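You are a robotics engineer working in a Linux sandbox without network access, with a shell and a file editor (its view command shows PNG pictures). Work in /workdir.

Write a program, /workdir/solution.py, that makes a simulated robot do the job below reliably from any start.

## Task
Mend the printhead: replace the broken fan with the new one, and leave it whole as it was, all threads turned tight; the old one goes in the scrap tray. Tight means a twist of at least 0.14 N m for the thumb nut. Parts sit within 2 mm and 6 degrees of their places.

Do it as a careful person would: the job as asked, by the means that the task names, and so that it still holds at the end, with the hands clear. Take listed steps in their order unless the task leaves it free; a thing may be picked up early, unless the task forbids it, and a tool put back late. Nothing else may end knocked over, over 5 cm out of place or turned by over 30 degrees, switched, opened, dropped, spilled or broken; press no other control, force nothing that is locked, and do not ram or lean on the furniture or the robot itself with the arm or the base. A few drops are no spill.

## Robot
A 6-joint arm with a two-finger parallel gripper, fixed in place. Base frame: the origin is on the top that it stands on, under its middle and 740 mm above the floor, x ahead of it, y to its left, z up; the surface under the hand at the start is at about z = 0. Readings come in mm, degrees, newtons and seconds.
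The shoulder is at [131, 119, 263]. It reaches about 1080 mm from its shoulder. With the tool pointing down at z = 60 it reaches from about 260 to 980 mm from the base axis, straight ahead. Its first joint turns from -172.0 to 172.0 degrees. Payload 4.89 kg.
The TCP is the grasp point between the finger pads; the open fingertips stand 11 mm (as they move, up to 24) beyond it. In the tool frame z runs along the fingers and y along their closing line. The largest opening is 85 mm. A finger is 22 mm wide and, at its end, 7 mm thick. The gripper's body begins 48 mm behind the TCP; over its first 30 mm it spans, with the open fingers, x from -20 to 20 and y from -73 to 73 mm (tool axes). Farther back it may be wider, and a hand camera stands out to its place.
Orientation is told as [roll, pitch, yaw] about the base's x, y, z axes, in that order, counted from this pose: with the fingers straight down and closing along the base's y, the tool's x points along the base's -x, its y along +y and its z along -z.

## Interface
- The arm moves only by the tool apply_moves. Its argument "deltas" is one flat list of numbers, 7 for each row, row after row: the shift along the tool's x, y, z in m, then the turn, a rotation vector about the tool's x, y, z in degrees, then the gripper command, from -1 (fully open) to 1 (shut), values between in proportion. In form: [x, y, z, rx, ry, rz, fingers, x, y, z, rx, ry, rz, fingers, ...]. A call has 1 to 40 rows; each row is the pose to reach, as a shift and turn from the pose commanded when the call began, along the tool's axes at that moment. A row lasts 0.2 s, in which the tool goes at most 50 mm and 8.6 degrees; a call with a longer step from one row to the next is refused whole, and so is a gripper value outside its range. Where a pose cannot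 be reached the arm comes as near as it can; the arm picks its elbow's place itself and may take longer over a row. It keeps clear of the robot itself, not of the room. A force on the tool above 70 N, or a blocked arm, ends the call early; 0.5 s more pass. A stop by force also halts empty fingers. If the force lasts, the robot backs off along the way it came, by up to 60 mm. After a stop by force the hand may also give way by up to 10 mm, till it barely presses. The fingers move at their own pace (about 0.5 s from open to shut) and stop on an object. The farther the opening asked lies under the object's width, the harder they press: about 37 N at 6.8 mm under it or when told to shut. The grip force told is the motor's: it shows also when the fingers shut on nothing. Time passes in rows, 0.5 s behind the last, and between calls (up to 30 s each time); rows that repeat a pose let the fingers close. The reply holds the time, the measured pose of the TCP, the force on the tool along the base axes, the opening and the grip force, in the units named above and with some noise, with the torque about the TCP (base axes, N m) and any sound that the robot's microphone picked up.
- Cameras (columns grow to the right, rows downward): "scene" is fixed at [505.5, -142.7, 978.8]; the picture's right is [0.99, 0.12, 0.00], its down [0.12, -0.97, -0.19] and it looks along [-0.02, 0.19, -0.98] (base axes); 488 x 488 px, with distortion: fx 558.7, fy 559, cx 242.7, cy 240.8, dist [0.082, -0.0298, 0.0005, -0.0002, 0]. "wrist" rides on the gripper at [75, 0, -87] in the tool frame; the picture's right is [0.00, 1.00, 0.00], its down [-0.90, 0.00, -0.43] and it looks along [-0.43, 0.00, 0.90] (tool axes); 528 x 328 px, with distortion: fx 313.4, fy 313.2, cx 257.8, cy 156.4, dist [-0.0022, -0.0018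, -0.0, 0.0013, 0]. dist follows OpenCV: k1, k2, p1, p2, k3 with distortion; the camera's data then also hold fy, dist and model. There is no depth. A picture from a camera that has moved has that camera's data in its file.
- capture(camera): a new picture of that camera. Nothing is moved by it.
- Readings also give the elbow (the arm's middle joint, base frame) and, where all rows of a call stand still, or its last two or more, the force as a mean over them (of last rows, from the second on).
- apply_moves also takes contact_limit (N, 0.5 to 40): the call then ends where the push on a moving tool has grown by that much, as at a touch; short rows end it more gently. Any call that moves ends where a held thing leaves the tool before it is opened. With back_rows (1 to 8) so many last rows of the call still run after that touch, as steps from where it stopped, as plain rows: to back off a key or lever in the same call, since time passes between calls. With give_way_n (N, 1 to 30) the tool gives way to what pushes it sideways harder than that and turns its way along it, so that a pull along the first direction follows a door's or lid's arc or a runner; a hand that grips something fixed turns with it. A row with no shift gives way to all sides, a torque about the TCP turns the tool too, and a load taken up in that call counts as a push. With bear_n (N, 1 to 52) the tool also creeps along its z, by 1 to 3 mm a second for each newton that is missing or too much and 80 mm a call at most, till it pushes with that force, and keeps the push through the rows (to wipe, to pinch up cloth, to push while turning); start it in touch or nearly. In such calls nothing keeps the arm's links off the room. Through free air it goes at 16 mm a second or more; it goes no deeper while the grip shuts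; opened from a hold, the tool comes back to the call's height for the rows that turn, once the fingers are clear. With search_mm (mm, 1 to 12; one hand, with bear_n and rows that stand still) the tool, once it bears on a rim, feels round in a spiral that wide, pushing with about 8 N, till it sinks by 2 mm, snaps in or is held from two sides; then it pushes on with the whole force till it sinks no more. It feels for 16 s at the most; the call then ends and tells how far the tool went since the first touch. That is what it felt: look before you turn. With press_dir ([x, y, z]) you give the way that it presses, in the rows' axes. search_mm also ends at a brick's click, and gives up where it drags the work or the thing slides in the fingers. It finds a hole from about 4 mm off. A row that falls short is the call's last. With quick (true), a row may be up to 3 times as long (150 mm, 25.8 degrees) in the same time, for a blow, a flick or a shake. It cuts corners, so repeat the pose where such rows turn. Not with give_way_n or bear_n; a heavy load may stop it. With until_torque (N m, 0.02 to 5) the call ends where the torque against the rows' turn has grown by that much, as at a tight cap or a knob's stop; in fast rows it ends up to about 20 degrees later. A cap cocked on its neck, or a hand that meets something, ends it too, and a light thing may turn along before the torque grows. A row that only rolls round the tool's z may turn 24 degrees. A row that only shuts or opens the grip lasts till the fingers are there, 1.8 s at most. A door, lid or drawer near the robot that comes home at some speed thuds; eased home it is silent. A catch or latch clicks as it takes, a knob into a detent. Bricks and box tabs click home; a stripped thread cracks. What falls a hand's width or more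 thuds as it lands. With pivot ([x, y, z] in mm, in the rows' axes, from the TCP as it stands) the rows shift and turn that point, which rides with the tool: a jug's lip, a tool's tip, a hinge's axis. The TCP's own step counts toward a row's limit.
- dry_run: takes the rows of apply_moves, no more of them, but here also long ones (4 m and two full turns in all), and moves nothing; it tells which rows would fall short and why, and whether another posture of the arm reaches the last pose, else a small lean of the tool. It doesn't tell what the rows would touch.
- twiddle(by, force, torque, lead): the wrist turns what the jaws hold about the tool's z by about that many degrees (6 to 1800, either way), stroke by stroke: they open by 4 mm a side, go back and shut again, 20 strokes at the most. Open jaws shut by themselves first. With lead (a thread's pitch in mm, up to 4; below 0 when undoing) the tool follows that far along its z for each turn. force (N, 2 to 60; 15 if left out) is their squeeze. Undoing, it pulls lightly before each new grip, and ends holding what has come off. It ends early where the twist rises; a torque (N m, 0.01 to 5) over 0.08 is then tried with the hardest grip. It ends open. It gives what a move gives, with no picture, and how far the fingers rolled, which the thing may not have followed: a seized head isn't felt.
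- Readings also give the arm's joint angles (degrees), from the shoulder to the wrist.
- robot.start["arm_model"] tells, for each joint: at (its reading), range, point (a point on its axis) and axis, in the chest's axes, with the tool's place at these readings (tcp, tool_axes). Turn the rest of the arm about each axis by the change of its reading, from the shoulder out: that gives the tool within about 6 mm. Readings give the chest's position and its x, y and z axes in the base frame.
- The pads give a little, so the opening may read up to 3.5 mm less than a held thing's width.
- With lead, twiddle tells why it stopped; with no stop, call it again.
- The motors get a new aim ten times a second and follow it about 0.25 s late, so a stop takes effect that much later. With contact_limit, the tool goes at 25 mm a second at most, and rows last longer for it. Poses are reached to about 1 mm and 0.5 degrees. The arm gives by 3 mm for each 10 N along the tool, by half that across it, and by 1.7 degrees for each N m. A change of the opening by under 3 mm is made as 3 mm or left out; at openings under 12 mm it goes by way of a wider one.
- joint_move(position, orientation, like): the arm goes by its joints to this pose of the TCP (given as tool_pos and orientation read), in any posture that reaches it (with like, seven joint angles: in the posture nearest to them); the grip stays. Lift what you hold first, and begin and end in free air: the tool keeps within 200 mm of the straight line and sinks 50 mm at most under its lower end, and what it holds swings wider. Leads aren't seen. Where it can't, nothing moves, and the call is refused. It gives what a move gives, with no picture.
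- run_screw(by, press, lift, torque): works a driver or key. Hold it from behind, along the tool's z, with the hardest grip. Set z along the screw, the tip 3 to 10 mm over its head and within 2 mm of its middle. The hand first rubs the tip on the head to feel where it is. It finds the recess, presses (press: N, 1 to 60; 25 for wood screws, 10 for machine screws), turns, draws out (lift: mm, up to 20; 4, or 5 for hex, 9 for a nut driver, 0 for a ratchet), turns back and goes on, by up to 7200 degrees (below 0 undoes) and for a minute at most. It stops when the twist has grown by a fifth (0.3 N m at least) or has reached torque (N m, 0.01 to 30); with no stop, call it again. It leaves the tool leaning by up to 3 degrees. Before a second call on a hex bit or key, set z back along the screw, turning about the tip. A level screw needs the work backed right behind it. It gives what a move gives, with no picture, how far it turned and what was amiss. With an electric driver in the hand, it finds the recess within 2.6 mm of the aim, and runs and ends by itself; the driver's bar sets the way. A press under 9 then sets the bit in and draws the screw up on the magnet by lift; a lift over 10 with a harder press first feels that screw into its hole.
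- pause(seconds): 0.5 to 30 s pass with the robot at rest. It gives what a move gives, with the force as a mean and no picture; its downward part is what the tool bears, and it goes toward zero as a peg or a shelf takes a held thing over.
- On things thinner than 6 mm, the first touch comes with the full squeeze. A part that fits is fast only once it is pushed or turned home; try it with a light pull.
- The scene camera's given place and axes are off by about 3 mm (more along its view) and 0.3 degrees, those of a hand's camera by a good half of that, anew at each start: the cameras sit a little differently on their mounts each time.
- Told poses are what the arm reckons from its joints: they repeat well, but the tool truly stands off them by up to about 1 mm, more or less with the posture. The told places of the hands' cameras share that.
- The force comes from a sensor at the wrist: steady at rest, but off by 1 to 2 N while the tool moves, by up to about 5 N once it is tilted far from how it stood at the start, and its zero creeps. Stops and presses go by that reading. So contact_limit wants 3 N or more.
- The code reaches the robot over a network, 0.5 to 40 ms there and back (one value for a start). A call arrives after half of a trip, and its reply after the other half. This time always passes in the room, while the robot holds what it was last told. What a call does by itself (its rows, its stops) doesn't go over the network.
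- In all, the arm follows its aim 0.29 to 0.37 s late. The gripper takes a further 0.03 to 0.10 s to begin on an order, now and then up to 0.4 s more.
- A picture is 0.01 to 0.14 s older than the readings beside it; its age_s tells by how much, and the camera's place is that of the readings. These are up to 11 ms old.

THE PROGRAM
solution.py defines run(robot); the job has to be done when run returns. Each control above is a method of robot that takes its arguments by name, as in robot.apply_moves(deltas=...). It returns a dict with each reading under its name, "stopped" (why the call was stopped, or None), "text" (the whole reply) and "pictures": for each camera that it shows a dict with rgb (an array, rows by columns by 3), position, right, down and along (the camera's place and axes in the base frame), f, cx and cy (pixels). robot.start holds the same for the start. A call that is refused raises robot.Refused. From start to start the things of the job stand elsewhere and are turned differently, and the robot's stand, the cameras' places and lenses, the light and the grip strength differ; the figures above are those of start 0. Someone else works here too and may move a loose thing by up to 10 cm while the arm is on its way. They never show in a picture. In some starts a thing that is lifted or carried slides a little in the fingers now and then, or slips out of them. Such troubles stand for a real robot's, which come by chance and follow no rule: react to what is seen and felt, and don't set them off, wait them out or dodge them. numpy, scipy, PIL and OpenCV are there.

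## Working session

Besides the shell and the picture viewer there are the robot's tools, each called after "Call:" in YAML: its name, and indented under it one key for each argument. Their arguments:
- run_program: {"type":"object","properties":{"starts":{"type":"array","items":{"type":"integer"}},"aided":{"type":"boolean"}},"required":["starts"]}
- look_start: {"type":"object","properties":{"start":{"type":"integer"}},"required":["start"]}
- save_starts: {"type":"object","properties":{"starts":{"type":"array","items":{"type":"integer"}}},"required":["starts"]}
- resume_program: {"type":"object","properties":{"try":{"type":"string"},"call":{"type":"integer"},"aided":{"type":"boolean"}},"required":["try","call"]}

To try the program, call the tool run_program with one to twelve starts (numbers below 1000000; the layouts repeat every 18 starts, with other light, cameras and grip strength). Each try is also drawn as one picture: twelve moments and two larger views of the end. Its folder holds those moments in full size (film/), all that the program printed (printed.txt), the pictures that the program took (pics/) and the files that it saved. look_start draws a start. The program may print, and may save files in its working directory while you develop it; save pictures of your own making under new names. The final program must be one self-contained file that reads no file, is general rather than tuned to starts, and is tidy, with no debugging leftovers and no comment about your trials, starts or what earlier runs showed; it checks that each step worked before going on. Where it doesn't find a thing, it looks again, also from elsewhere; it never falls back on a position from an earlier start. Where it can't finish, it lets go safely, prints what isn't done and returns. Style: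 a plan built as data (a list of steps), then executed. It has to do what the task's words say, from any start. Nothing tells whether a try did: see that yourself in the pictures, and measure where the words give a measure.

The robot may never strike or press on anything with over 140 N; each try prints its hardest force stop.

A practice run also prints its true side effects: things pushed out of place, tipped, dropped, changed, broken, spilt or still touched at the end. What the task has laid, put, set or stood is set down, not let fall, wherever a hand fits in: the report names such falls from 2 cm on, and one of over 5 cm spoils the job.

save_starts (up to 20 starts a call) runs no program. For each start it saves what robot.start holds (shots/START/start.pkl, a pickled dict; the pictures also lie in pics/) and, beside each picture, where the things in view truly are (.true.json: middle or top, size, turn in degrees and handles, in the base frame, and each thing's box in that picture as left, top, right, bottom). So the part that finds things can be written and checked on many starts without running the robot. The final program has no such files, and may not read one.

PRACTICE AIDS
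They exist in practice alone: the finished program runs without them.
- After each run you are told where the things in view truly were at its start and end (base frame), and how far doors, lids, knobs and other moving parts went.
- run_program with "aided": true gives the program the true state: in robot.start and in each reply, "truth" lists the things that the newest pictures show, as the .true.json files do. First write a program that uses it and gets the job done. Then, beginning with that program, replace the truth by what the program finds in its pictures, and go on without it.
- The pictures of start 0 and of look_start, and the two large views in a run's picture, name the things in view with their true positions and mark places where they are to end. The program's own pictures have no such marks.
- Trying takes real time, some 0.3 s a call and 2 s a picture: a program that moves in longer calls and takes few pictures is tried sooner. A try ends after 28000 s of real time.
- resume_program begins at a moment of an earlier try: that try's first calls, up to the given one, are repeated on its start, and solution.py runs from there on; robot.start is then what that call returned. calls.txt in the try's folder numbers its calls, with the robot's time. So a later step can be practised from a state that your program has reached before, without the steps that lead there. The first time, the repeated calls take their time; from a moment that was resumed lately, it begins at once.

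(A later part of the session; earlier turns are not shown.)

```bash
cd /workdir; cat dev/shapes.py dev/find.py dev/wrap.py dev/build.py
```

```text
from geo import *
#--
# ---------------------------------------------------------------- edge models
# A part's frame lies in the middle of its top face, z up. The head's frame lies on the
# bench under the stack, with x towards the duct's spout.

HOLES = [(20, 20), (-20, -20), (20, -20), (-20, 20)]
STUDS = HOLES[:2]
STUD_TOP = 91.0
NUT_RADIUS, NUT_HEIGHT, KNURL_HEIGHT = 10.9, 15.0, 11.0


class Outline:
    """Edge points with their outward normals; `wall` points show only from their own side."""

    def __init__(self, points, normals, wall=False, group=0):
        self.points = np.asarray(points, float)
        self.normals = np.asarray(normals, float)
        self.wall = np.broadcast_to(wall, len(self.points))
        self.group = np.broadcast_to(group, len(self.points))

    def __add__(self, other):
        return Outline(np.vstack([self.points, other.points]), np.vstack([self.normals, other.normals]),
                       np.r_[self.wall, other.wall], np.r_[self.group, other.group + self.group.max() + 1])

    def where(self, keep):
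        return Outline(self.points[keep], self.normals[keep], self.wall[keep], self.group[keep])

    def at(self, m):
        return Outline(apply(m, self.points), self.normals @ m[:3, :3].T, self.wall, self.group)

    def seen_from(self, eye):
        sight = eye - self.points
        facing = (sight * self.normals).sum(1) / np.linalg.norm(sight, axis=1)
        return self.where(~self.wall | (facing > 0.12))

    def past(self, eye, middle, radius, low, high):
        """Without the points that an upright cylinder hides from the eye."""
        keep = np.ones(len(self.points), bool)
        for z in np.linspace(low, high, 5):
            share = (z - self.points[:, 2]) / (eye[2] - self.points[:, 2])
            crossing = self.points[:, :2] + share[:, None] * (eye - self.points)[:, :2]
            keep &= (share <= 0) | (np.linalg.norm(crossing - middle, axis=1) > radius)
        return self.where(keep)


def circles(radius, z=0.0, middles=((0, 0),), wall=False, pitch=2.0):
    turn = np.linspace(0, 2 * np.pi, max(16, int(2 * np.pi * radius / pitch)), endpoint=False)
    normals = np.column_stack([np.cos(turn), np.sin(turn), 0 * turn])
    return Outline(np.vstack([normals * radius + (x, y, z) for x, y in middles]),
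                   np.tile(normals, (len(middles), 1)), wall)


def rectangle(half_x, half_y, z=0.0, corner=3.5, wall=False, pitch=2.0):
    points, normals = [], []
    for sign in (1, -1):
        for s in span(half_y - corner - pitch / 2, pitch):
            points.append((sign * half_x, s, z))
            normals.append((sign, 0, 0))
        for s in span(half_x - corner - pitch / 2, pitch):
            points.append((s, sign * half_y, z))
            normals.append((0, sign, 0))
    return Outline(points, normals, wall)


def lines_along_x(xs, ys, z=0.0):
    points = [(x, y, z) for y in ys for x in xs]
    return Outline(points, [(0, np.sign(y), 0) for _, y, _ in points])


def plate(half, height, opening):
    return (circles(2.5, 0, HOLES) + rectangle(half, half) + rectangle(half, half, -height, wall=True)
            + circles(opening))


def duct_outline():
    body = plate(27, 14, 16.5)
    body = body.where((body.points[:, 0] < 26) | (np.abs(body.points[:, 1]) > 18))
    return body + lines_along_x((29, 30.5, 32), (-16, 16))


def guard_outline():
    body = plate(25, 9, 16.5)
    on_bar = (np.abs(np.abs(body.points[:, 1:2]) - (3.6, 10.8)) < 2.2).any(1)
    return body.where(~((body.group == 3) & on_bar))


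FAN_OUTLINE = plate(25, 15, 23) + circles(8.7, pitch=1.5)
NUT_OUTLINE = circles(2.4) + circles(NUT_RADIUS, pitch=1.2) + circles(NUT_RADIUS, -KNURL_HEIGHT, wall=True, pitch=1.2)
OUTLINES = {"nut": NUT_OUTLINE, "guard": guard_outline(), "duct": duct_outline(),
            "old fan": FAN_OUTLINE, "new fan": FAN_OUTLINE,
            "tray": rectangle(55, 60, pitch=5) + rectangle(55, 60, -30, wall=True, pitch=5)}


def head_outline(eye):
    """The whole head's guard and nuts as an eye at this place of the head's frame sees them."""
    guard = OUTLINES["guard"].where(~OUTLINES["guard"].wall).at(pose((0, 0, 84)))
    for stud in STUDS:
        guard = guard.past(eye, stud, NUT_RADIUS + 1.5, 84.1, 99)
    return guard + circles(2.4, 99, STUDS) + circles(NUT_RADIUS, 99, STUDS, pitch=1.2)


# ---------------------------------------------------------------- fitting edge models

def in_picture(view, outline, m, frame=None):
    """Pixels of an outline at pose m, and the unit normals there."""
    tangents = np.cross((0, 0, 1), outline.normals)
    uv = view.project(apply(m, outline.points), frame)
    along = view.project(apply(m, outline.points + 0.05 * tangents), frame) - uv
    along /= np.linalg.norm(along, axis=1, keepdims=True) + 1e-9
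    return uv, np.column_stack([-along[:, 1], along[:, 0]])


def find_edges(view, uv, normals, reach):
    """For each pixel the likeliest edge along its normal: how far off it lies, and a weight."""
    steps = span(reach + 1, 0.5)
    across = np.column_stack([normals[:, 1], -normals[:, 0]])
    line = uv[:, None] + steps[:, None] * normals[:, None]
    profile = sum(sample(view.smooth, line + k * across[:, None]) for k in (-0.8, 0, 0.8)) / 3
    slope = np.sqrt(((profile[:, 2:] - profile[:, :-2]) ** 2).mean(2))
    before, here, after = slope[:, :-2], slope[:, 1:-1], slope[:, 2:]
    steps = steps[2:-2]
    merit = np.where((here >= before) & (here > after), np.sqrt(here) * np.exp(-(steps / reach) ** 2), 0)
    pick = (np.arange(len(uv)), merit.argmax(1))
    bend = np.minimum(before[pick] - 2 * here[pick] + after[pick], -1e-6)
    offset = steps[pick[1]] + np.clip(0.25 * (before[pick] - after[pick]) / bend, -0.5, 0.5)
    weight = here[pick] ** 2 / (here[pick] ** 2 + 3.5 ** 2)
    return offset, weight * (merit[pick] > 0) * view.inside(uv, reach + 3)


def fit_edges(sights, spread, reaches=(4, 3, 2, 2, 1.5)):
    """Least squares of edge models against pictures.

    `sights(x)` gives (view, outline, pose, camera frame) for the unknowns x, whose prior
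    is zero with the given spread. Each group of edges may also seem a little wider or
    narrower, as blur and glare make it. Returns x and the share of edge points that fit.
    """
    count = len(spread)
    x, share = np.zeros(count), 0.0
    for reach in reaches:
        now = sights(x)
        varied = [sights(x + 0.01 * step) for step in np.eye(count)]
        rows, offsets, weights, groups = [], [], [], []
        for k, (view, outline, m, frame) in enumerate(now):
            uv, normals = in_picture(view, outline, m, frame)
            offset, weight = find_edges(view, uv, normals, reach)
            moved = [view.project(apply(v[k][2], outline.points), v[k][3]) for v in varied]
            rows.append(np.column_stack([((p - uv) * normals).sum(1) / 0.01 for p in moved]))
            offsets.append(offset)
            weights.append(weight)
            groups.append(outline.group)
        offsets, weights, groups = map(np.concatenate, (offsets, weights, groups))
        matrix = np.hstack([np.vstack(rows), np.eye(groups.max() + 1)[groups]])
        prior = np.r_[np.asarray(spread, float) ** -2, np.full(groups.max() + 1, 0.15 ** -2)]
        change = np.zeros(len(prior))
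        for scale in (reach, reach / 2, reach / 4, reach / 4):
            trust = weights / (1 + ((offsets - matrix @ change) / scale) ** 2) ** 2 / 0.5 ** 2
            pull = matrix.T @ (trust * offsets)
            pull[:count] -= prior[:count] * x
            change = np.linalg.solve(matrix.T @ (trust[:, None] * matrix) + np.diag(prior), pull)
        x = x + change[:count]
        share = float(np.mean(np.minimum(1, 1.5 * weights) * (np.abs(offsets - matrix @ change) < 0.8)))
    return x, share


def refine(view, outline, guess, spread, reaches=(4, 3, 2, 2, 1.5)):
    """The pose near `guess` at which the outline fits the picture, and how well (0 to 1)."""
    seen = outline.seen_from(apply(inv(guess), view.eye))
    x, share = fit_edges(lambda x: [(view, seen, guess @ nudge(x), view.frame)], spread, reaches)
    return guess @ nudge(x), share


def edge_field(view, blur):
    """For each pixel the strength (0 to 1) and direction of its edge, as a 2x2 tensor's entries."""
    soft = cv2.GaussianBlur(view.rgb, (0, 0), 1.0)
    gx, gy = (cv2.Sobel(soft, cv2.CV_32F, *axis, ksize=3) / 8 for axis in ((1, 0), (0, 1)))
    tensor = np.dstack([(gx * gx).mean(2), (gx * gy).mean(2), (gy * gy).mean(2)])
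    strength = tensor[..., :1] + tensor[..., 2:]
    tensor /= np.sqrt(strength * (strength + 12.0 ** 2)) + 1e-6
    return cv2.GaussianBlur(tensor, (0, 0), blur)


def best_poses(view, outline, guesses, shifts, keep=3):
    """The few best of all guesses, each tried with all shifts (base frame)."""
    step = np.min(np.linalg.norm(shifts[1:] - shifts[0], axis=1))
    field = edge_field(view, max(0.6, 0.5 * step / view.mm_per_px(guesses[0][:3, 3])))
    ranked = []
    for guess in guesses:
        seen = outline.seen_from(apply(inv(guess), view.eye))
        seen = seen.where(np.arange(len(seen.points)) % 2 == 0)
        nx, ny = in_picture(view, seen, guess)[1].T
        tensors = sample(field, view.project(apply(guess, seen.points) + shifts[:, None]))
        scores = (tensors * np.column_stack([nx * nx - 0.5 * ny * ny, 3 * nx * ny, ny * ny - 0.5 * nx * nx])).sum((1, 2))
        ranked.append((scores.max() / len(nx), pose(shifts[scores.argmax()]) @ guess))
    return [m for _, m in sorted(ranked, key=lambda entry: -entry[0])[:keep]]


def calibrate(views, head):
    """The camera's true seat on its mount, and the head's pose, from views all round the head."""
    outlines = [head_outline(apply(inv(head), view.eye)) for view in views]

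    def sights(x):
        return [(view, outline, head @ nudge(x[:6]), view.frame @ nudge(x[6:]))
                for view, outline in zip(views, outlines)]

    x, share = fit_edges(sights, (5, 5, 0.05, 0.1, 0.1, 5, 3, 3, 3, 0.3, 0.3, 0.3), (6, 5, 4, 3, 2, 2, 1.5, 1.5))
    return inv(views[0].told) @ views[0].frame @ nudge(x[6:]), head @ nudge(x[:6]), share
from shapes import *
#--
# ---------------------------------------------------------------- colours

def disc(radius):
    size = 2 * max(1, int(round(radius))) + 1
    return cv2.getStructuringElement(cv2.MORPH_ELLIPSE, (size, size))


class Colours:
    """Masks of a picture's colours, judged against the bench, its commonest plain grey."""

    def __init__(self, view):
        soft = cv2.GaussianBlur(view.rgb, (0, 0), 1.3) + 8
        level = np.log(soft)
        steep = np.sqrt(sum((cv2.Sobel(level, cv2.CV_32F, *axis, ksize=3) / 8) ** 2
                            for axis in ((1, 0), (0, 1))).max(2))
        grey = soft.mean(2)
        dull = (steep < 0.02) & (np.ptp(soft, axis=2) < 0.38 * grey) & (grey > 65) & (grey < 205)
        bench = np.median(soft[dull] if dull.sum() > 500 else soft.reshape(-1, 3), axis=0)
        r, g, b = np.moveaxis((view.smooth + 8) / bench, 2, 0)
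        light = (r + g + b) / 3
        tint = (np.maximum(np.maximum(r, g), b) - np.minimum(np.minimum(r, g), b)) / light
        self.masks = {
            "brass": (b < 0.68 * g) & (r > 1.05 * g) & (r < 1.9 * g),
            "teal": (g > 1.4 * r) & (b > 0.76 * g) & (b < 1.15 * g),
            "green": (g > 1.3 * r) & (b < 0.74 * g) & (g > 0.6),
            "red": (r > 1.9 * g) & (r > 1.9 * b),
            "white": (light > min(1.4, 235 / bench.mean())) & (tint < 0.35),
            "black": (light < 0.5) & (tint < 0.45),
            "bench": (light > 0.55) & (light < 1.4) & (tint < 0.16) & (steep < 0.035),
        }
        self.view = view
        self.paper = self._paper()

    def _paper(self):
        """Where large white sheets are, with all that is drawn on them."""
        white = cv2.morphologyEx(self.masks["white"].astype(np.uint8), cv2.MORPH_CLOSE, disc(2))
        white = cv2.morphologyEx(white, cv2.MORPH_OPEN, disc(2))
        paper = np.zeros_like(white)
        for contour in cv2.findContours(white, cv2.RETR_EXTERNAL, cv2.CHAIN_APPROX_SIMPLE)[0]:
            hull = cv2.convexHull(contour)
            corners = self.view.on_level(hull[:, 0].astype(float), 100.0)[:, :2]
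            if cv2.contourArea(corners.astype(np.float32)) > 6000:
                cv2.fillConvexPoly(paper, hull, 1)
        return paper > 0

    def share(self, colour, points):
        """Which part of these points of the base frame shows this colour."""
        mask = self.paper if colour == "paper" else self.masks[colour]
        uv = self.view.project(points)
        uv = uv[self.view.inside(uv, 0)]
        return float(sample(mask.astype(np.float32), uv).mean()) if len(uv) else 0.0

    def blobs(self, colour, z, least, most):
        """Middles, on level z, of the patches of a colour whose area (mm2) is in this range."""
        mask = cv2.morphologyEx(self.masks[colour].astype(np.uint8), cv2.MORPH_CLOSE, disc(1))
        _, _, stats, middles = cv2.connectedComponentsWithStats(mask)
        found = []
        for pixels, uv in zip(stats[1:, cv2.CC_STAT_AREA], middles[1:]):
            if pixels < 8:
                continue
            here, right, below = self.view.on_level(uv + [(0, 0), (1, 0), (0, 1)], z)
            if least < pixels * abs(np.cross(right - here, below - here)[2]) < most:
                found.append(here)
        return found


def guess_heads(colours):
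    """Rough poses of what looks like the whole printhead, the likeliest first."""
    nuts = colours.blobs("brass", 96, 120, 1300)
    top = np.column_stack([grid(span(24, 4), span(24, 4)), np.full(169, 84.0)])
    spout = np.column_stack([grid([30, 34, 38], span(12, 4)), np.full(21, 71.0)])
    around = circles(95, 20, pitch=10).points
    ranked = []
    for a in nuts:
        for b in nuts:
            gap = np.linalg.norm(a - b)
            if not 46 < gap < 68:
                continue
            head = pose((*(a + b)[:2] / 2, 0), math.degrees(math.atan2(*(a - b)[1::-1])) - 45)
            white, teal = colours.share("white", apply(head, top)), colours.share("teal", apply(head, spout))
            paper = max(colours.share("paper", apply(head, around)), colours.share("white", apply(head, around)))
            score = min(white, 0.4) + 0.6 * teal - 2 * paper - abs(gap - 56.6) / 40
            if white > 0.15 and score > 0:
                ranked.append((score, head))
    return [head for _, head in sorted(ranked, key=lambda entry: -entry[0])]


# ======== practice only
import pickle as _pk, time as _time, traceback as _tb
np.set_printoptions(precision=2, suppress=True, linewidth=200)
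_LOG = open("trace.txt", "w"); _REC = []; _STATE = {}
_N = {"nut": "thumb nut", "guard": "fan guard", "duct": "fan duct", "old fan": "broken fan", "new fan": "new fan", "tray": "scrap tray"}
def _fmt(a):
    if isinstance(a, tuple) and len(a) == 2 and (a[0] is None or getattr(a[0], "shape", 0) == (4, 4)):
        return "None" if a[0] is None else f"{a[0][:3,3]} yaw {yaw_of(a[0]):.1f} tilt {tilt_of(a[0]):.1f} merit {a[1]:.2f}"
    return f"{a:.2f}" if isinstance(a, float) else str(a)
def note(*a):
    extra = ""
    if len(a) > 1 and _REC and "truth" in _REC[-1][2]:
        nm = _N.get(kind_name(a[1])) if isinstance(a[1], str) else ("thumb nut" if a[0] == "nut on stud" else None)
        extra = " TRUE " + str([(x["centre"], x["yaw"], x["tilt"]) for x in _REC[-1][2]["truth"] if x["name"] == nm and "centre" in x]) if nm else ""
    _LOG.write("   # " + " ".join(_fmt(x) for x in a) + extra + "\n"); _LOG.flush()
_print = print
def print(*a):
    _print(*a); _LOG.write("== " + " ".join(map(str, a)) + "\n"); _LOG.flush()
class _Spy:
    def __init__(s, r): s.r = r; s.start = r.start; s.Refused = r.Refused; s.pics = 0
    def __getattr__(s, name):
        def call(**kw):
            r = getattr(s.r, name)(**kw)
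            k = {a: (len(b) // 7 if a == "deltas" else b) for a, b in kw.items()}
            _REC.append((name, kw, {a: b for a, b in r.items() if a != "pictures"}))
            if name == "capture":
                s.pics += 1; _LOG.write(f"{len(_REC)} capture {kw['camera']} pic {s.pics}\n")
            elif "tool_pos" in r:
                ex = {a: b for a, b in r.items() if a in ("fingers rolled", "strokes") or "sound" in a or "heard" in a}
                _LOG.write(f"{len(_REC)} {name[:5]} {list(k.values())} t{r['t']} {r['tool_pos']} {r['orientation']} F{r['ft_force']} Tz{r['wrist_torque'][2]} w{r['grip_width']} f{r['finger_force']} j7 {r['joint angles'][6]} {ex or ''} {(r['stopped'] or '')[:75]}\n")
            return r
        return call
_run = run; _attempt = attempt
def attempt(job, title, step, arguments):
    b = job.bench
    _STATE[title] = dict(call=len(_REC), mount=b.mount, head=b.head, where=dict(b.where), tall=b.tall, bare=b.bare, map_middle=getattr(b, "map_middle", None))
    return _attempt(job, title, step, arguments)
def run(robot):
    t = _time.time()
    try: _run(_Spy(robot))
    except Exception: _LOG.write(_tb.format_exc()); raise
    finally:
        _LOG.write(f"wall {_time.time() - t:.0f}\n"); _LOG.flush(); _pk.dump((_REC, _STATE), open("rec.pkl", "wb"))
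import sys,re
parts=[open('/workdir/dev/geo.py').read().replace("import math\n","import math\nfrom collections import namedtuple\n")]
for n in ('shapes','find','arm','job'):
    parts.append(open(f'/workdir/dev/{n}.py').read().split('#--\n',1)[1])
s='\n\n'.join(parts)
if 'final' in sys.argv:
    s=re.sub(r'^ *note\(.*\)\n','',s,flags=re.M)
else:
    s+=open('/workdir/dev/wrap.py').read()
open('/workdir/solution.py','w').write(s)
compile(s,'solution.py','exec'); print(len(s.splitlines()),'lines')
```

```bash
cd /workdir; sed -n 305,395p dev/job.py
```

```text
                bench.where.setdefault("new fan", pose(point))
        bench.draw_map(self.survey)

    def feel_bench(self):
        """Touches the bench with the fingertips to learn its height."""
        arm, bench = self.arm, self.bench
        goal = self.free_spot("nut 1", pose((0, 0, -14)))
        arm.open_to(kind("nut").width)
        self.travel(lifted(goal, 10))
        if arm.rise(-26, pace=1.2, guard=4):
            self.bad_spots.append(goal)
            raise Setback("no bench under the hand")
        bench.head[2, 3] = arm.at[2] - finger_reach(arm.opening)
        arm.rise(10)

    def measure_head(self):
        bench = self.bench
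        self.arm.open_to(FULL_OPENING)
        wrists = sorted((-135, -45, 45, 135), reverse=self.arm.joints[6] > 0)
        views = [self.look_from(self.over(bench.head[:2, 3], 136, wrist)).view for wrist in wrists]
        mount, head, share = calibrate(views, bench.head)
        note("calibrate", as_vector(mount), as_vector(head), share)
        if share < 0.55:
            raise Setback("the printhead's edges do not fit the pictures")
        bench.mount, bench.head = mount, pose(head[:3, 3], yaw_of(head))
        for number, stud in enumerate(STUDS, 1):
            bench.where[f"nut {number}"] = bench.seat("nut", stud)
        for name in ("guard", "duct", "old fan"):
            bench.where[name] = bench.seat(name)

    # -- finding and taking

    def locate(self, name):
        """The pose of a thing, from over its last known place or else from a search."""
        bench = self.bench
        last = bench.where.get(name, bench.head)[:2, 3]
        height = TRAVEL_Z + (50 if name == "tray" else 0)
        lookouts = [(last, height, None), (last, 240, -90), (last, 240, 90), None]
        lookouts += [(middle, SURVEY_Z, wrist) for middle in (last, bench.head[:2, 3]) for wrist in (135, 45, -45, -135)]
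        for lookout in lookouts:
            colours = bench.look("scene") if lookout is None else self.look_from(self.over(*lookout))
            if lookout is lookouts[0] and bench.find_in(colours, name) is not None:
                return bench.where[name]
            for point in bench.sightings(colours, name)[:2]:
                if bench.find_in(self.look_from(self.over(point, height)), name) is not None:
                    return bench.where[name]
        raise Setback(f"the {name} is nowhere to be seen")

    def grasp_for(self, name, m):
        """The hand pose for taking a part at pose m that is clearest of other things."""
        own = kind(name)
        above = pose((0, 0, finger_reach(own.width) - own.bite))
        turns = {"nut": range(0, 360, 15), "duct": (0, 180)}.get(kind_name(name), (0, 90, 180, 270))
        base = m if tilt_of(m) > 2 else pose(m[:3, 3], yaw_of(m))

        def cost(turn):
            hand = base @ pose(yaw=turn) @ above
            on_head = min(abs(self.arm.wrist(self.bench.head @ pose(yaw=turn + k * own.period))) for k in range(4))
            on_head = 0 if kind_name(name) == "nut" else on_head
            return (self.bench.crowding(hand, own.width + 12, name) + 1000 * (not self.arm.reaches(hand))
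                    + 0.004 * abs(self.arm.wrist(hand)) + 0.01 * on_head + 20 * (on_head > 150))

        return base @ pose(yaw=min(turns, key=cost)) @ above

    def close_on(self, name, m, hand):
        """Comes down from just over a part, grips it and sees how it sits in the fingers."""
        arm = self.arm
        if not arm.move(hand, pace=4, guard=8):
            arm.rise(30)
            raise Setback(f"the fingers met something on the way to the {name}")
        arm.settle(hand, within=0.5)
        if not arm.grip(kind(name).width):
            arm.open_to(kind(name).width + 14)
            arm.rise(30)
            raise Setback(f"the fingers missed the {name}")
        self.held, self.in_hand = name, inv(arm.hand) @ m
        self.in_hand[1, 3] = 0
        self.see_held()

    def see_held(self):
        """The held part's pose in the base frame, by a new picture."""
        m = self.bench.fit_held(self.bench.look(), self.held, self.in_hand)
        if m is None:
            raise Setback(f"the {self.held} sits badly in the fingers")
        self.in_hand = inv(self.arm.hand) @ m
        return m

    def pick_up(self, name, m):
        arm, bench = self.arm, self.bench
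        hand = self.grasp_for(name, m)
        arm.open_to(kind(name).width + 14)
```

```bash
cd /workdir; cut -c1-230 runs/009_start0/trace.txt | sed -n 1,140p
```

```text
1 apply [2] t1.0 [460.3, -82.4, 287.3] [0.3, -0.1, 0.0] F[0.1, -0.2, 0.1] Tz0.0 w85.1 f0.1 j7 -30.9  
2 capture scene pic 1
3 apply [2] t2.1 [459.8, -82.2, 340.0] [0.3, -0.2, 0.0] F[0.2, 0.1, -0.4] Tz0.0 w85.1 f0.2 j7 -30.9  
4 apply [19] t6.5 [463.9, 129.0, 339.5] [0.2, -0.1, 134.2] F[0.2, 0.0, -0.6] Tz0.01 w85.1 f0.0 j7 -134.9  
5 capture wrist pic 2
6 apply [14] t9.9 [462.7, 128.7, 340.7] [0.0, 0.0, 44.1] F[0.6, 0.2, -0.2] Tz0.0 w85.1 f0.1 j7 -44.8  
7 capture wrist pic 3
8 apply [14] t13.4 [462.6, 129.5, 339.9] [0.0, 0.2, -45.8] F[0.4, 0.0, -0.1] Tz0.0 w85.1 f0.1 j7 45.1  
9 capture wrist pic 4
10 apply [14] t16.8 [462.9, 129.3, 339.8] [0.2, 0.0, -136.0] F[0.6, 0.2, 0.1] Tz0.0 w85.1 f0.1 j7 135.4  
11 capture wrist pic 5
== done: find the printhead
   # lying tray [639.88  29.99  29.84] yaw 138.2 tilt 0.2 merit 0.76 TRUE [([644.0, 32.0, 15.0], 138.0, 0)]
== done: map the bench
12 apply [2] t18.8 [462.9, 129.3, 339.7] [0.2, 0.0, -136.0] F[0.7, 0.1, -0.1] Tz0.0 w22.4 f0.1 j7 135.4  
13 apply [18] t23.0 [494.5, 11.0, 150.0] [0.2, 0.0, 0.1] F[0.4, 0.4, 0.1] Tz0.01 w22.4 f0.1 j7 -16.7  
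14 apply [5] t24.6 [493.7, 10.9, 39.2] [-0.2, -0.2, 0.3] F[0.0, 0.2, 0.4] Tz0.01 w22.4 f0.0 j7 -16.8  
15 apply [22, 4] t28.0 [494.2, 11.5, 24.0] [-0.3, -0.3, 0.5] F[0.5, 0.0, 0.2] Tz0.02 w22.4 f0.0 j7 -16.8  stopped in row 15: the force on the tool changed by as much as was asked; t
16 apply [1] t28.8 [494.4, 11.6, 33.7] [-0.3, -0.3, 0.5] F[0.2, 0.4, -0.3] Tz0.0 w22.4 f0.0 j7 -16.8  
== done: feel the bench's height
17 apply [2] t30.2 [494.4, 11.6, 33.9] [-0.3, -0.3, 0.5] F[0.6, 0.5, -0.2] Tz0.01 w85.1 f0.1 j7 -16.8  
18 apply [4] t31.6 [494.2, 11.1, 150.4] [-0.3, -0.4, 0.5] F[0.6, 0.3, -0.3] Tz0.0 w85.1 f0.0 j7 -16.9  
19 apply [17] t35.5 [459.4, 131.2, 149.2] [0.1, -0.2, 134.5] F[0.2, -0.2, -0.1] Tz0.01 w85.1 f0.0 j7 -134.9  
20 apply [3] t36.7 [459.2, 131.1, 136.5] [0.1, -0.3, 134.3] F[0.6, 0.1, 0.0] Tz0.01 w85.1 f0.0 j7 -134.8  
21 capture wrist pic 6
22 apply [12] t39.8 [459.0, 131.8, 149.4] [0.0, 0.0, 44.4] F[0.5, 0.1, -0.6] Tz-0.01 w85.1 f0.1 j7 -44.7  
23 apply [3] t41.0 [459.4, 132.0, 135.7] [0.0, 0.0, 44.5] F[0.4, 0.3, 0.2] Tz0.0 w85.1 f0.0 j7 -44.8  
24 capture wrist pic 7
25 apply [12] t44.0 [458.3, 131.3, 149.9] [0.0, -0.2, -45.3] F[0.7, -0.2, -0.4] Tz0.0 w85.1 f0.1 j7 45.0  
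26 apply [3] t45.2 [459.2, 131.5, 135.8] [0.0, -0.2, -45.7] F[0.8, 0.2, 0.2] Tz0.0 w85.1 f0.1 j7 45.4  
27 capture wrist pic 8
28 apply [12] t48.2 [459.4, 131.0, 149.8] [-0.3, 0.0, -135.4] F[0.3, 0.0, -0.4] Tz-0.01 w85.1 f0.1 j7 134.9  
29 apply [3] t49.4 [458.9, 130.9, 135.6] [-0.2, 0.0, -135.3] F[0.5, 0.1, 0.2] Tz0.01 w85.1 f0.0 j7 134.7  
30 capture wrist pic 9
   # calibrate [ 0.22  0.24 -2.26  0.03  0.09  0.07] [459.16 130.52  -0.28   0.17  -0.01   0.03] 0.88
== done: measure the printhead
31 apply [2] t50.9 [458.4, 130.9, 135.4] [0.0, 0.3, -135.3] F[0.6, -0.1, 0.0] Tz0.01 w38.1 f0.0 j7 134.7  
32 apply [8] t53.1 [479.2, 150.3, 149.9] [-0.2, -0.4, -72.8] F[0.4, -0.2, -0.4] Tz-0.01 w38.1 f0.2 j7 75.3  
33 apply [3] t54.2 [479.3, 151.4, 133.4] [-0.1, 0.2, -72.9] F[0.4, 0.2, 0.3] Tz0.01 w38.1 f0.1 j7 75.2  
34 capture wrist pic 10
   # nut on stud (20, 20) [478.87 150.42  99.47] yaw 0.0 tilt 0.0 merit 0.78 TRUE [([480.0, 150.0, 91.0], 0.0, 0), ([440.0, 110.0, 91.0], 0.0, 0)]
35 apply [6, 8] t56.1 [479.3, 150.5, 112.3] [-0.1, 0.1, -72.9] F[0.8, 0.0, 0.2] Tz0.01 w38.1 f0.1 j7 75.1  
36 apply [2] t57.1 [479.2, 150.5, 112.3] [0.4, 0.1, -72.9] F[0.7, 0.1, 0.4] Tz0.02 w38.1 f0.1 j7 75.0  
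37 twidd [-1800, -0.8, 15, 0.5] t122.3 [479.7, 149.6, 114.8] [-1.0, 0.1, 157.2] F[0.1, 0.1, 0.0] Tz0.0 w32.3 f0.1 j7 -155.5 {'fingers rolled': -950.0, 'strokes': 6} 
38 apply [2] t123.3 [479.7, 149.6, 114.8] [-1.0, 0.1, 157.2] F[0.0, 0.3, -0.2] Tz-0.01 w32.3 f0.0 j7 -155.5  
39 capture wrist pic 11
   # nut on stud (20, 20) [478.96 150.06 100.81] yaw 0.0 tilt 0.2 merit 0.80 TRUE [([480.0, 150.0, 93.0], -129.0, 0), ([440.0, 110.0, 91.0], 0.0, 0)]
40 apply [15, 8] t126.9 [479.9, 150.3, 114.5] [-0.7, 0.1, 42.0] F[0.6, -0.2, 0.1] Tz0.0 w32.3 f0.1 j7 -39.4  
41 apply [15, 8] t130.5 [479.1, 150.2, 113.9] [-0.1, -0.1, -72.8] F[0.4, 0.3, 0.0] Tz-0.01 w32.3 f0.0 j7 75.1  
42 apply [2] t131.5 [479.0, 150.2, 112.7] [0.0, 0.4, -72.7] F[0.2, 0.1, 0.0] Tz0.01 w32.3 f0.1 j7 74.7  
43 apply [2] t132.5 [479.1, 151.2, 113.6] [-0.1, -0.1, -72.7] F[0.0, 0.2, -0.3] Tz0.0 w32.3 f0.1 j7 75.1  
44 apply [2] t133.4 [479.1, 150.2, 113.6] [-0.1, -0.1, -73.2] F[0.3, 0.1, -0.3] Tz0.0 w32.3 f0.0 j7 75.5  
45 twidd [-1800, -0.8, 15, 0.5] t196.5 [479.2, 149.7, 115.3] [-0.8, 0.4, 157.0] F[0.7, 0.2, 0.0] Tz-0.01 w32.3 f0.0 j7 -155.1 {'fingers rolled': -950.0, 'strokes': 6} 
46 apply [2] t197.5 [479.2, 149.7, 115.3] [-0.8, 0.4, 157.0] F[0.3, 0.1, -0.2] Tz0.0 w32.3 f0.1 j7 -155.1  
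47 capture wrist pic 12
   # nut on stud (20, 20) [478.97 150.12 103.14] yaw 0.0 tilt 0.2 merit 0.85 TRUE [([480.0, 150.0, 96.0], 100.0, 0), ([440.0, 110.0, 91.0], 0.0, 0)]
48 apply [15, 8] t201.2 [479.6, 150.4, 115.9] [-0.2, 0.1, 42.1] F[0.7, 0.2, -0.5] Tz0.0 w32.3 f0.0 j7 -39.7  
49 apply [15, 8] t204.8 [478.5, 150.0, 115.8] [0.0, -0.3, -72.8] F[0.1, 0.4, -0.3] Tz-0.01 w32.3 f0.1 j7 75.1  
50 apply [2] t205.8 [479.5, 151.1, 115.8] [0.1, 0.2, -72.7] F[0.5, 0.2, -0.1] Tz0.01 w32.3 f0.0 j7 74.9  
51 apply [2] t206.7 [479.5, 150.6, 115.8] [0.0, -0.3, -73.2] F[0.2, 0.3, 0.0] Tz-0.01 w32.3 f0.0 j7 75.6  
52 apply [2] t207.7 [478.2, 150.6, 115.5] [0.1, 0.2, -72.7] F[0.5, -0.2, -0.3] Tz0.01 w32.3 f0.1 j7 74.8  
53 twidd [-1800, -0.8, 15, 0.5] t230.2 [479.6, 150.1, 121.3] [0.3, 0.0, 157.1] F[0.5, 0.2, -0.4] Tz-0.01 w21.6 f36.8 j7 -154.7 {'fingers rolled': -410.0, 'strokes': 3} it has come off its thread and is still held
54 apply [4, 8] t231.6 [479.7, 150.1, 132.2] [0.3, 0.1, 157.1] F[0.3, 0.0, -0.6] Tz-0.01 w21.6 f36.3 j7 -154.7  
55 apply [1] t232.7 [479.7, 150.1, 149.4] [0.3, 0.1, 157.1] F[0.3, -0.2, -0.4] Tz0.0 w21.6 f37.1 j7 -154.7  
56 apply [20] t237.2 [338.5, 100.7, 149.6] [0.2, -0.2, 0.4] F[0.6, 0.1, 0.1] Tz0.0 w0.0 f29.6 j7 -7.7 {'heard': 'thud'} stopped in row 20: the held thing left the tool; the commanded pose is now 
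== undo the first nut: the part slipped out of the fingers
57 apply [2] t238.5 [338.5, 100.7, 149.6] [0.2, -0.2, 0.4] F[0.7, -0.1, 0.1] Tz-0.01 w38.1 f0.1 j7 -7.7  
58 apply [10] t241.1 [479.2, 150.7, 149.5] [-0.1, -0.2, -72.9] F[0.4, -0.1, 0.1] Tz0.02 w38.1 f0.0 j7 75.3  
59 apply [3] t242.3 [478.2, 150.4, 133.3] [0.1, 0.4, -72.8] F[0.4, 0.1, 0.3] Tz0.01 w38.1 f0.0 j7 74.8  
60 capture wrist pic 13
   # nut on stud (20, 20) [479.16 150.55  96.82] yaw 0.0 tilt 0.0 merit 0.07 TRUE [([387.0, 122.0, 8.0], -133.0, 180), ([440.0, 110.0, 91.0], 0.0, 0)]
61 apply [1] t243.2 [478.2, 150.6, 150.0] [0.1, 0.3, -72.8] F[0.2, -0.1, -0.3] Tz-0.02 w38.1 f0.1 j7 74.8  
62 apply [7] t245.2 [338.6, 100.9, 149.0] [0.2, -0.2, -82.0] F[0.7, 0.2, -0.1] Tz-0.01 w38.1 f0.1 j7 75.2  
63 capture wrist pic 14
   # lying nut 1 [384.59 124.2   14.66] yaw 0.0 tilt 0.0 merit 0.76 TRUE [([387.0, 122.0, 8.0], -133.0, 180), ([440.0, 110.0, 91.0], 0.0, 0)]
64 apply [2] t246.3 [338.7, 100.9, 149.0] [0.2, -0.2, -82.0] F[0.9, 0.3, -0.2] Tz0.0 w38.1 f0.0 j7 75.2  
65 apply [11] t249.1 [384.8, 123.8, 150.8] [-0.2, 0.1, 0.2] F[0.3, 0.0, -0.2] Tz0.0 w34.7 f0.1 j7 -1.8  
66 apply [6] t250.9 [384.8, 124.4, 64.2] [0.3, -0.1, -0.5] F[0.5, 0.1, 0.3] Tz0.0 w34.7 f0.0 j7 -1.5  
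67 capture wrist pic 15
   # lying nut 1 [383.19 122.11  14.55] yaw 0.0 tilt 0.0 merit 0.65 TRUE [([387.0, 122.0, 8.0], -133.0, 180), ([440.0, 110.0, 91.0], 0.0, 0)]
68 apply [9, 8] t253.4 [383.2, 122.2, 28.6] [-0.2, 0.0, 0.0] F[0.1, 0.1, 0.3] Tz0.0 w34.7 f0.1 j7 -2.0  
69 apply [2] t254.4 [383.2, 122.0, 27.6] [0.3, 0.0, 0.0] F[0.1, 0.3, 0.3] Tz0.0 w34.7 f0.0 j7 -2.4  
70 apply [3] t255.8 [383.2, 122.0, 27.6] [0.3, 0.0, 0.0] F[0.0, 0.5, -0.1] Tz0.0 w22.1 f36.8 j7 -2.4  
71 capture wrist pic 16
   # held nut 1 [387.43 122.25   7.81] yaw -0.0 tilt 3.1 merit 0.81 [  4.23   0.14 -19.79  -0.28  -3.09  -0.03] TRUE [([387.0, 122.0, 8.0], -133.0, 180), ([440.0, 110.0, 91.0], 0.0, 0)]
72 apply [2, 14] t256.8 [383.1, 122.2, 35.7] [0.3, 0.1, 0.0] F[-0.1, -0.1, -0.6] Tz-0.01 w22.1 f37.4 j7 -2.4  
73 apply [4] t258.6 [383.1, 122.1, 149.7] [0.3, 0.1, 0.0] F[0.6, 0.3, -0.7] Tz-0.01 w22.1 f36.9 j7 -2.4  
74 apply [2] t259.6 [338.1, 100.6, 150.0] [-0.2, 0.0, 0.0] F[0.5, 0.2, -0.2] Tz-0.01 w22.1 f36.5 j7 -6.9  
75 apply [4] t260.9 [337.1, 101.2, 57.2] [-0.2, 0.0, 0.1] F[0.9, -0.2, -0.1] Tz0.01 w22.1 f36.4 j7 -6.8  
76 apply [18, 4] t265.1 [338.0, 100.9, 29.2] [0.3, 0.1, 0.0] F[0.6, 0.3, -0.1] Tz0.0 w22.1 f37.3 j7 -7.4  
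77 apply [4] t266.9 [337.4, 100.9, 149.4] [0.3, 0.1, 0.0] F[-0.3, 0.2, -0.6] Tz-0.01 w22.1 f36.3 j7 -7.4  
78 apply [6] t268.7 [495.1, 9.8, 149.7] [0.0, -0.2, 0.1] F[-0.1, 0.2, -0.4] Tz-0.01 w22.1 f36.6 j7 -16.8  
79 apply [4] t270.1 [493.8, 11.9, 56.5] [0.0, 0.0, 0.1] F[-0.1, 0.0, -0.2] Tz0.01 w22.1 f36.9 j7 -16.5  
80 apply [17, 4] t274.1 [493.7, 9.8, 29.8] [0.0, 0.0, 0.1] F[0.1, 0.1, 0.1] Tz0.01 w22.1 f36.9 j7 -16.8  
81 apply [4] t275.9 [493.6, 10.1, 149.8] [0.0, 0.1, 0.1] F[0.3, 0.5, -0.1] Tz0.0 w22.1 f36.9 j7 -16.7  
82 apply [2] t276.8 [434.8, 8.0, 149.5] [0.0, 0.0, 0.1] F[0.3, 0.2, -0.6] Tz-0.02 w22.1 f36.3 j7 -19.8  
83 apply [4] t278.2 [434.1, 7.6, 56.3] [0.0, 0.0, 0.1] F[0.3, -0.1, 0.1] Tz0.01 w22.1 f37.1 j7 -19.9  
84 apply [17, 4] t282.2 [434.2, 7.8, 29.7] [0.0, 0.0, 0.1] F[0.5, 0.3, 0.0] Tz-0.01 w22.1 f36.4 j7 -19.9  
85 apply [4] t284.0 [433.8, 7.9, 149.6] [0.0, 0.1, 0.1] F[0.3, 0.6, -0.5] Tz-0.02 w22.1 f37.1 j7 -19.9  
86 apply [6] t285.7 [338.4, 160.9, 150.3] [0.0, 0.1, 0.1] F[0.5, -0.2, -0.6] Tz-0.01 w22.1 f36.4 j7 5.3  
87 apply [4] t287.1 [337.7, 160.7, 55.8] [0.0, 0.0, -0.4] F[0.6, 0.4, -0.2] Tz-0.01 w22.1 f37.1 j7 5.8  
88 apply [17, 4] t291.1 [339.0, 160.1, 30.2] [-0.1, 0.0, 0.1] F[0.5, -0.1, 0.1] Tz0.01 w22.1 f37.0 j7 5.2  
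== undo the first nut: found no place to set the nut 1 down
89 apply [4] t292.8 [338.0, 159.9, 149.0] [-0.1, 0.0, 0.1] F[0.1, 0.3, -0.5] Tz-0.01 w22.1 f37.0 j7 5.2  
90 apply [4] t294.2 [348.5, 45.3, 149.8] [0.0, -0.1, 0.1] F[0.3, 0.3, -0.4] Tz-0.01 w22.1 f36.6 j7 -18.5  
91 apply [4] t295.6 [348.3, 44.9, 57.1] [0.0, -0.1, 0.1] F[0.0, -0.2, 0.3] Tz0.0 w22.1 f36.6 j7 -18.5  
92 apply [18, 4] t299.8 [348.5, 44.7, 29.3] [0.0, -0.1, 0.1] F[0.5, 0.2, 0.1] Tz0.0 w22.1 f36.7 j7 -18.6  
93 apply [4] t301.5 [349.2, 44.4, 149.2] [-0.1, -0.1, 0.1] F[0.6, -0.1, -0.5] Tz-0.01 w22.1 f36.3 j7 -18.5  
94 apply [2] t302.5 [381.3, -3.9, 150.0] [0.2, 0.0, 0.1] F[0.5, 0.8, -0.5] Tz-0.01 w22.1 f37.0 j7 -25.5  
95 apply [4] t303.9 [381.5, -3.1, 56.3] [-0.2, 0.3, 0.1] F[0.5, 0.3, 0.1] Tz0.0 w22.1 f37.3 j7 -25.0  
96 apply [17, 4] t307.8 [382.0, -3.4, 29.4] [-0.1, -0.2, 0.1] F[0.2, 0.2, 0.3] Tz0.01 w22.1 f37.1 j7 -25.2  
97 apply [4] t309.5 [381.5, -3.9, 150.4] [0.2, -0.1, -0.4] F[-0.1, 0.3, -0.9] Tz-0.01 w22.1 f36.6 j7 -25.1  
98 apply [3] t310.7 [465.1, -39.5, 149.1] [0.3, -0.1, 0.1] F[0.2, 0.1, -0.4] Tz-0.01 w22.1 f36.8 j7 -25.0  
99 apply [4] t312.1 [463.5, -39.6, 56.1] [-0.2, -0.1, 0.1] F[0.5, 0.0, -0.2] Tz0.0 w22.1 f36.7 j7 -24.9  
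100 apply [17, 4] t316.1 [464.0, -39.6, 30.4] [-0.2, -0.1, 0.1] F[0.3, -0.3, 0.0] Tz0.0 w22.1 f36.8 j7 -24.8  
101 apply [4] t317.8 [464.6, -39.6, 149.4] [-0.2, 0.0, 0.1] F[0.5, 0.2, -0.2] Tz-0.01 w22.1 f37.2 j7 -24.8  
102 apply [9] t320.1 [278.7, 170.3, 150.5] [-0.2, 0.1, 0.1] F[0.0, 0.2, -0.6] Tz0.0 w22.1 f37.1 j7 9.2  
103 apply [4] t321.5 [278.3, 170.6, 55.9] [0.3, 0.2, 0.1] F[0.1, 0.2, 0.1] Tz0.0 w22.1 f36.8 j7 8.7  
104 apply [17, 4] t322.7 [278.5, 170.6, 56.1] [0.3, 0.2, 0.0] F[0.0, 0.0, 0.2] Tz0.01 w22.1 f36.6 j7 8.7  
== undo the first nut: found no place to set the nut 1 down
105 apply [3] t324.2 [278.1, 170.2, 149.4] [0.3, 0.1, 0.1] F[0.3, -0.3, -0.5] Tz-0.02 w22.1 f36.7 j7 8.7  
106 apply [10] t326.8 [527.2, -42.0, 149.8] [0.0, 0.3, 0.0] F[0.5, 0.2, 0.0] Tz-0.01 w22.1 f36.8 j7 -21.7  
107 apply [4] t328.2 [528.2, -41.0, 57.1] [0.1, -0.1, 0.1] F[0.3, 0.3, 0.1] Tz0.0 w22.1 f36.1 j7 -21.7  
108 apply [18, 4] t332.3 [528.1, -41.8, 28.7] [0.1, -0.1, 0.0] F[0.5, 0.0, -0.1] Tz0.01 w22.1 f36.5 j7 -21.8  
109 apply [4] t334.0 [527.5, -40.7, 150.1] [0.1, -0.1, 0.0] F[0.0, 0.1, -0.8] Tz-0.01 w21.6 f36.8 j7 -21.7  
110 apply [4] t335.4 [409.2, -47.5, 149.3] [-0.3, -0.3, 0.1] F[0.9, 0.4, -0.3] Tz-0.01 w21.6 f36.8 j7 -30.1  
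111 apply [4] t336.7 [410.4, -47.8, 56.5] [-0.3, 0.0, 0.1] F[-0.1, 0.5, -0.2] Tz0.01 w21.6 f36.6 j7 -30.0  
112 apply [17, 4] t340.7 [409.2, -48.1, 29.3] [0.3, 0.1, -0.4] F[0.6, -0.3, -0.3] Tz0.01 w21.6 f37.0 j7 -29.8  
113 apply [4] t342.4 [409.0, -47.3, 150.3] [0.3, 0.2, -0.4] F[0.2, -0.4, -0.4] Tz-0.01 w21.6 f37.0 j7 -29.8  
114 apply [7] t344.3 [567.0, 110.5, 149.1] [0.1, 0.0, 0.0] F[-0.1, 0.0, -0.4] Tz-0.01 w21.6 f37.0 j7 -2.7  
115 apply [4] t345.7 [567.8, 110.3, 56.9] [0.1, 0.0, 0.0] F[0.2, -0.3, -0.3] Tz0.0 w21.6 f37.3 j7 -2.7  
116 apply [18, 4] t349.9 [567.4, 110.1, 29.8] [0.1, 0.0, 0.0] F[0.4, 0.4, 0.2] Tz0.02 w21.6 f36.3 j7 -2.7  
117 apply [4] t351.5 [567.2, 110.2, 149.4] [0.1, 0.1, 0.0] F[0.4, -0.3, -0.7] Tz-0.01 w21.6 f36.9 j7 -2.7  
118 apply [8] t353.7 [337.2, -28.2, 149.4] [-0.2, -0.1, 0.0] F[0.5, 0.0, 0.0] Tz-0.01 w21.6 f36.8 j7 -34.5  
119 apply [4] t355.1 [336.1, -27.3, 56.4] [-0.2, -0.1, 0.0] F[0.0, 0.2, 0.0] Tz0.01 w21.6 f37.3 j7 -34.5  
120 apply [17, 4] t356.9 [336.7, -27.6, 50.8] [-0.2, -0.1, 0.0] F[0.1, 0.3, 0.3] Tz0.0 w21.6 f37.0 j7 -34.4  
== undo the first nut: found no place to set the nut 1 down
121 apply [3] t358.3 [336.9, -28.1, 149.2] [-0.2, -0.1, 0.0] F[0.7, -0.3, 0.1] Tz-0.01 w21.6 f36.3 j7 -34.5  
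122 apply [12] t361.3 [347.4, 216.3, 150.7] [-0.1, -0.2, 90.2] F[0.6, 0.0, -0.1] Tz-0.01 w21.6 f36.7 j7 -75.2  
123 apply [4] t362.7 [347.2, 215.7, 56.5] [0.2, -0.1, 90.1] F[-0.1, 0.3, 0.2] Tz0.01 w21.6 f36.3 j7 -75.2  
```

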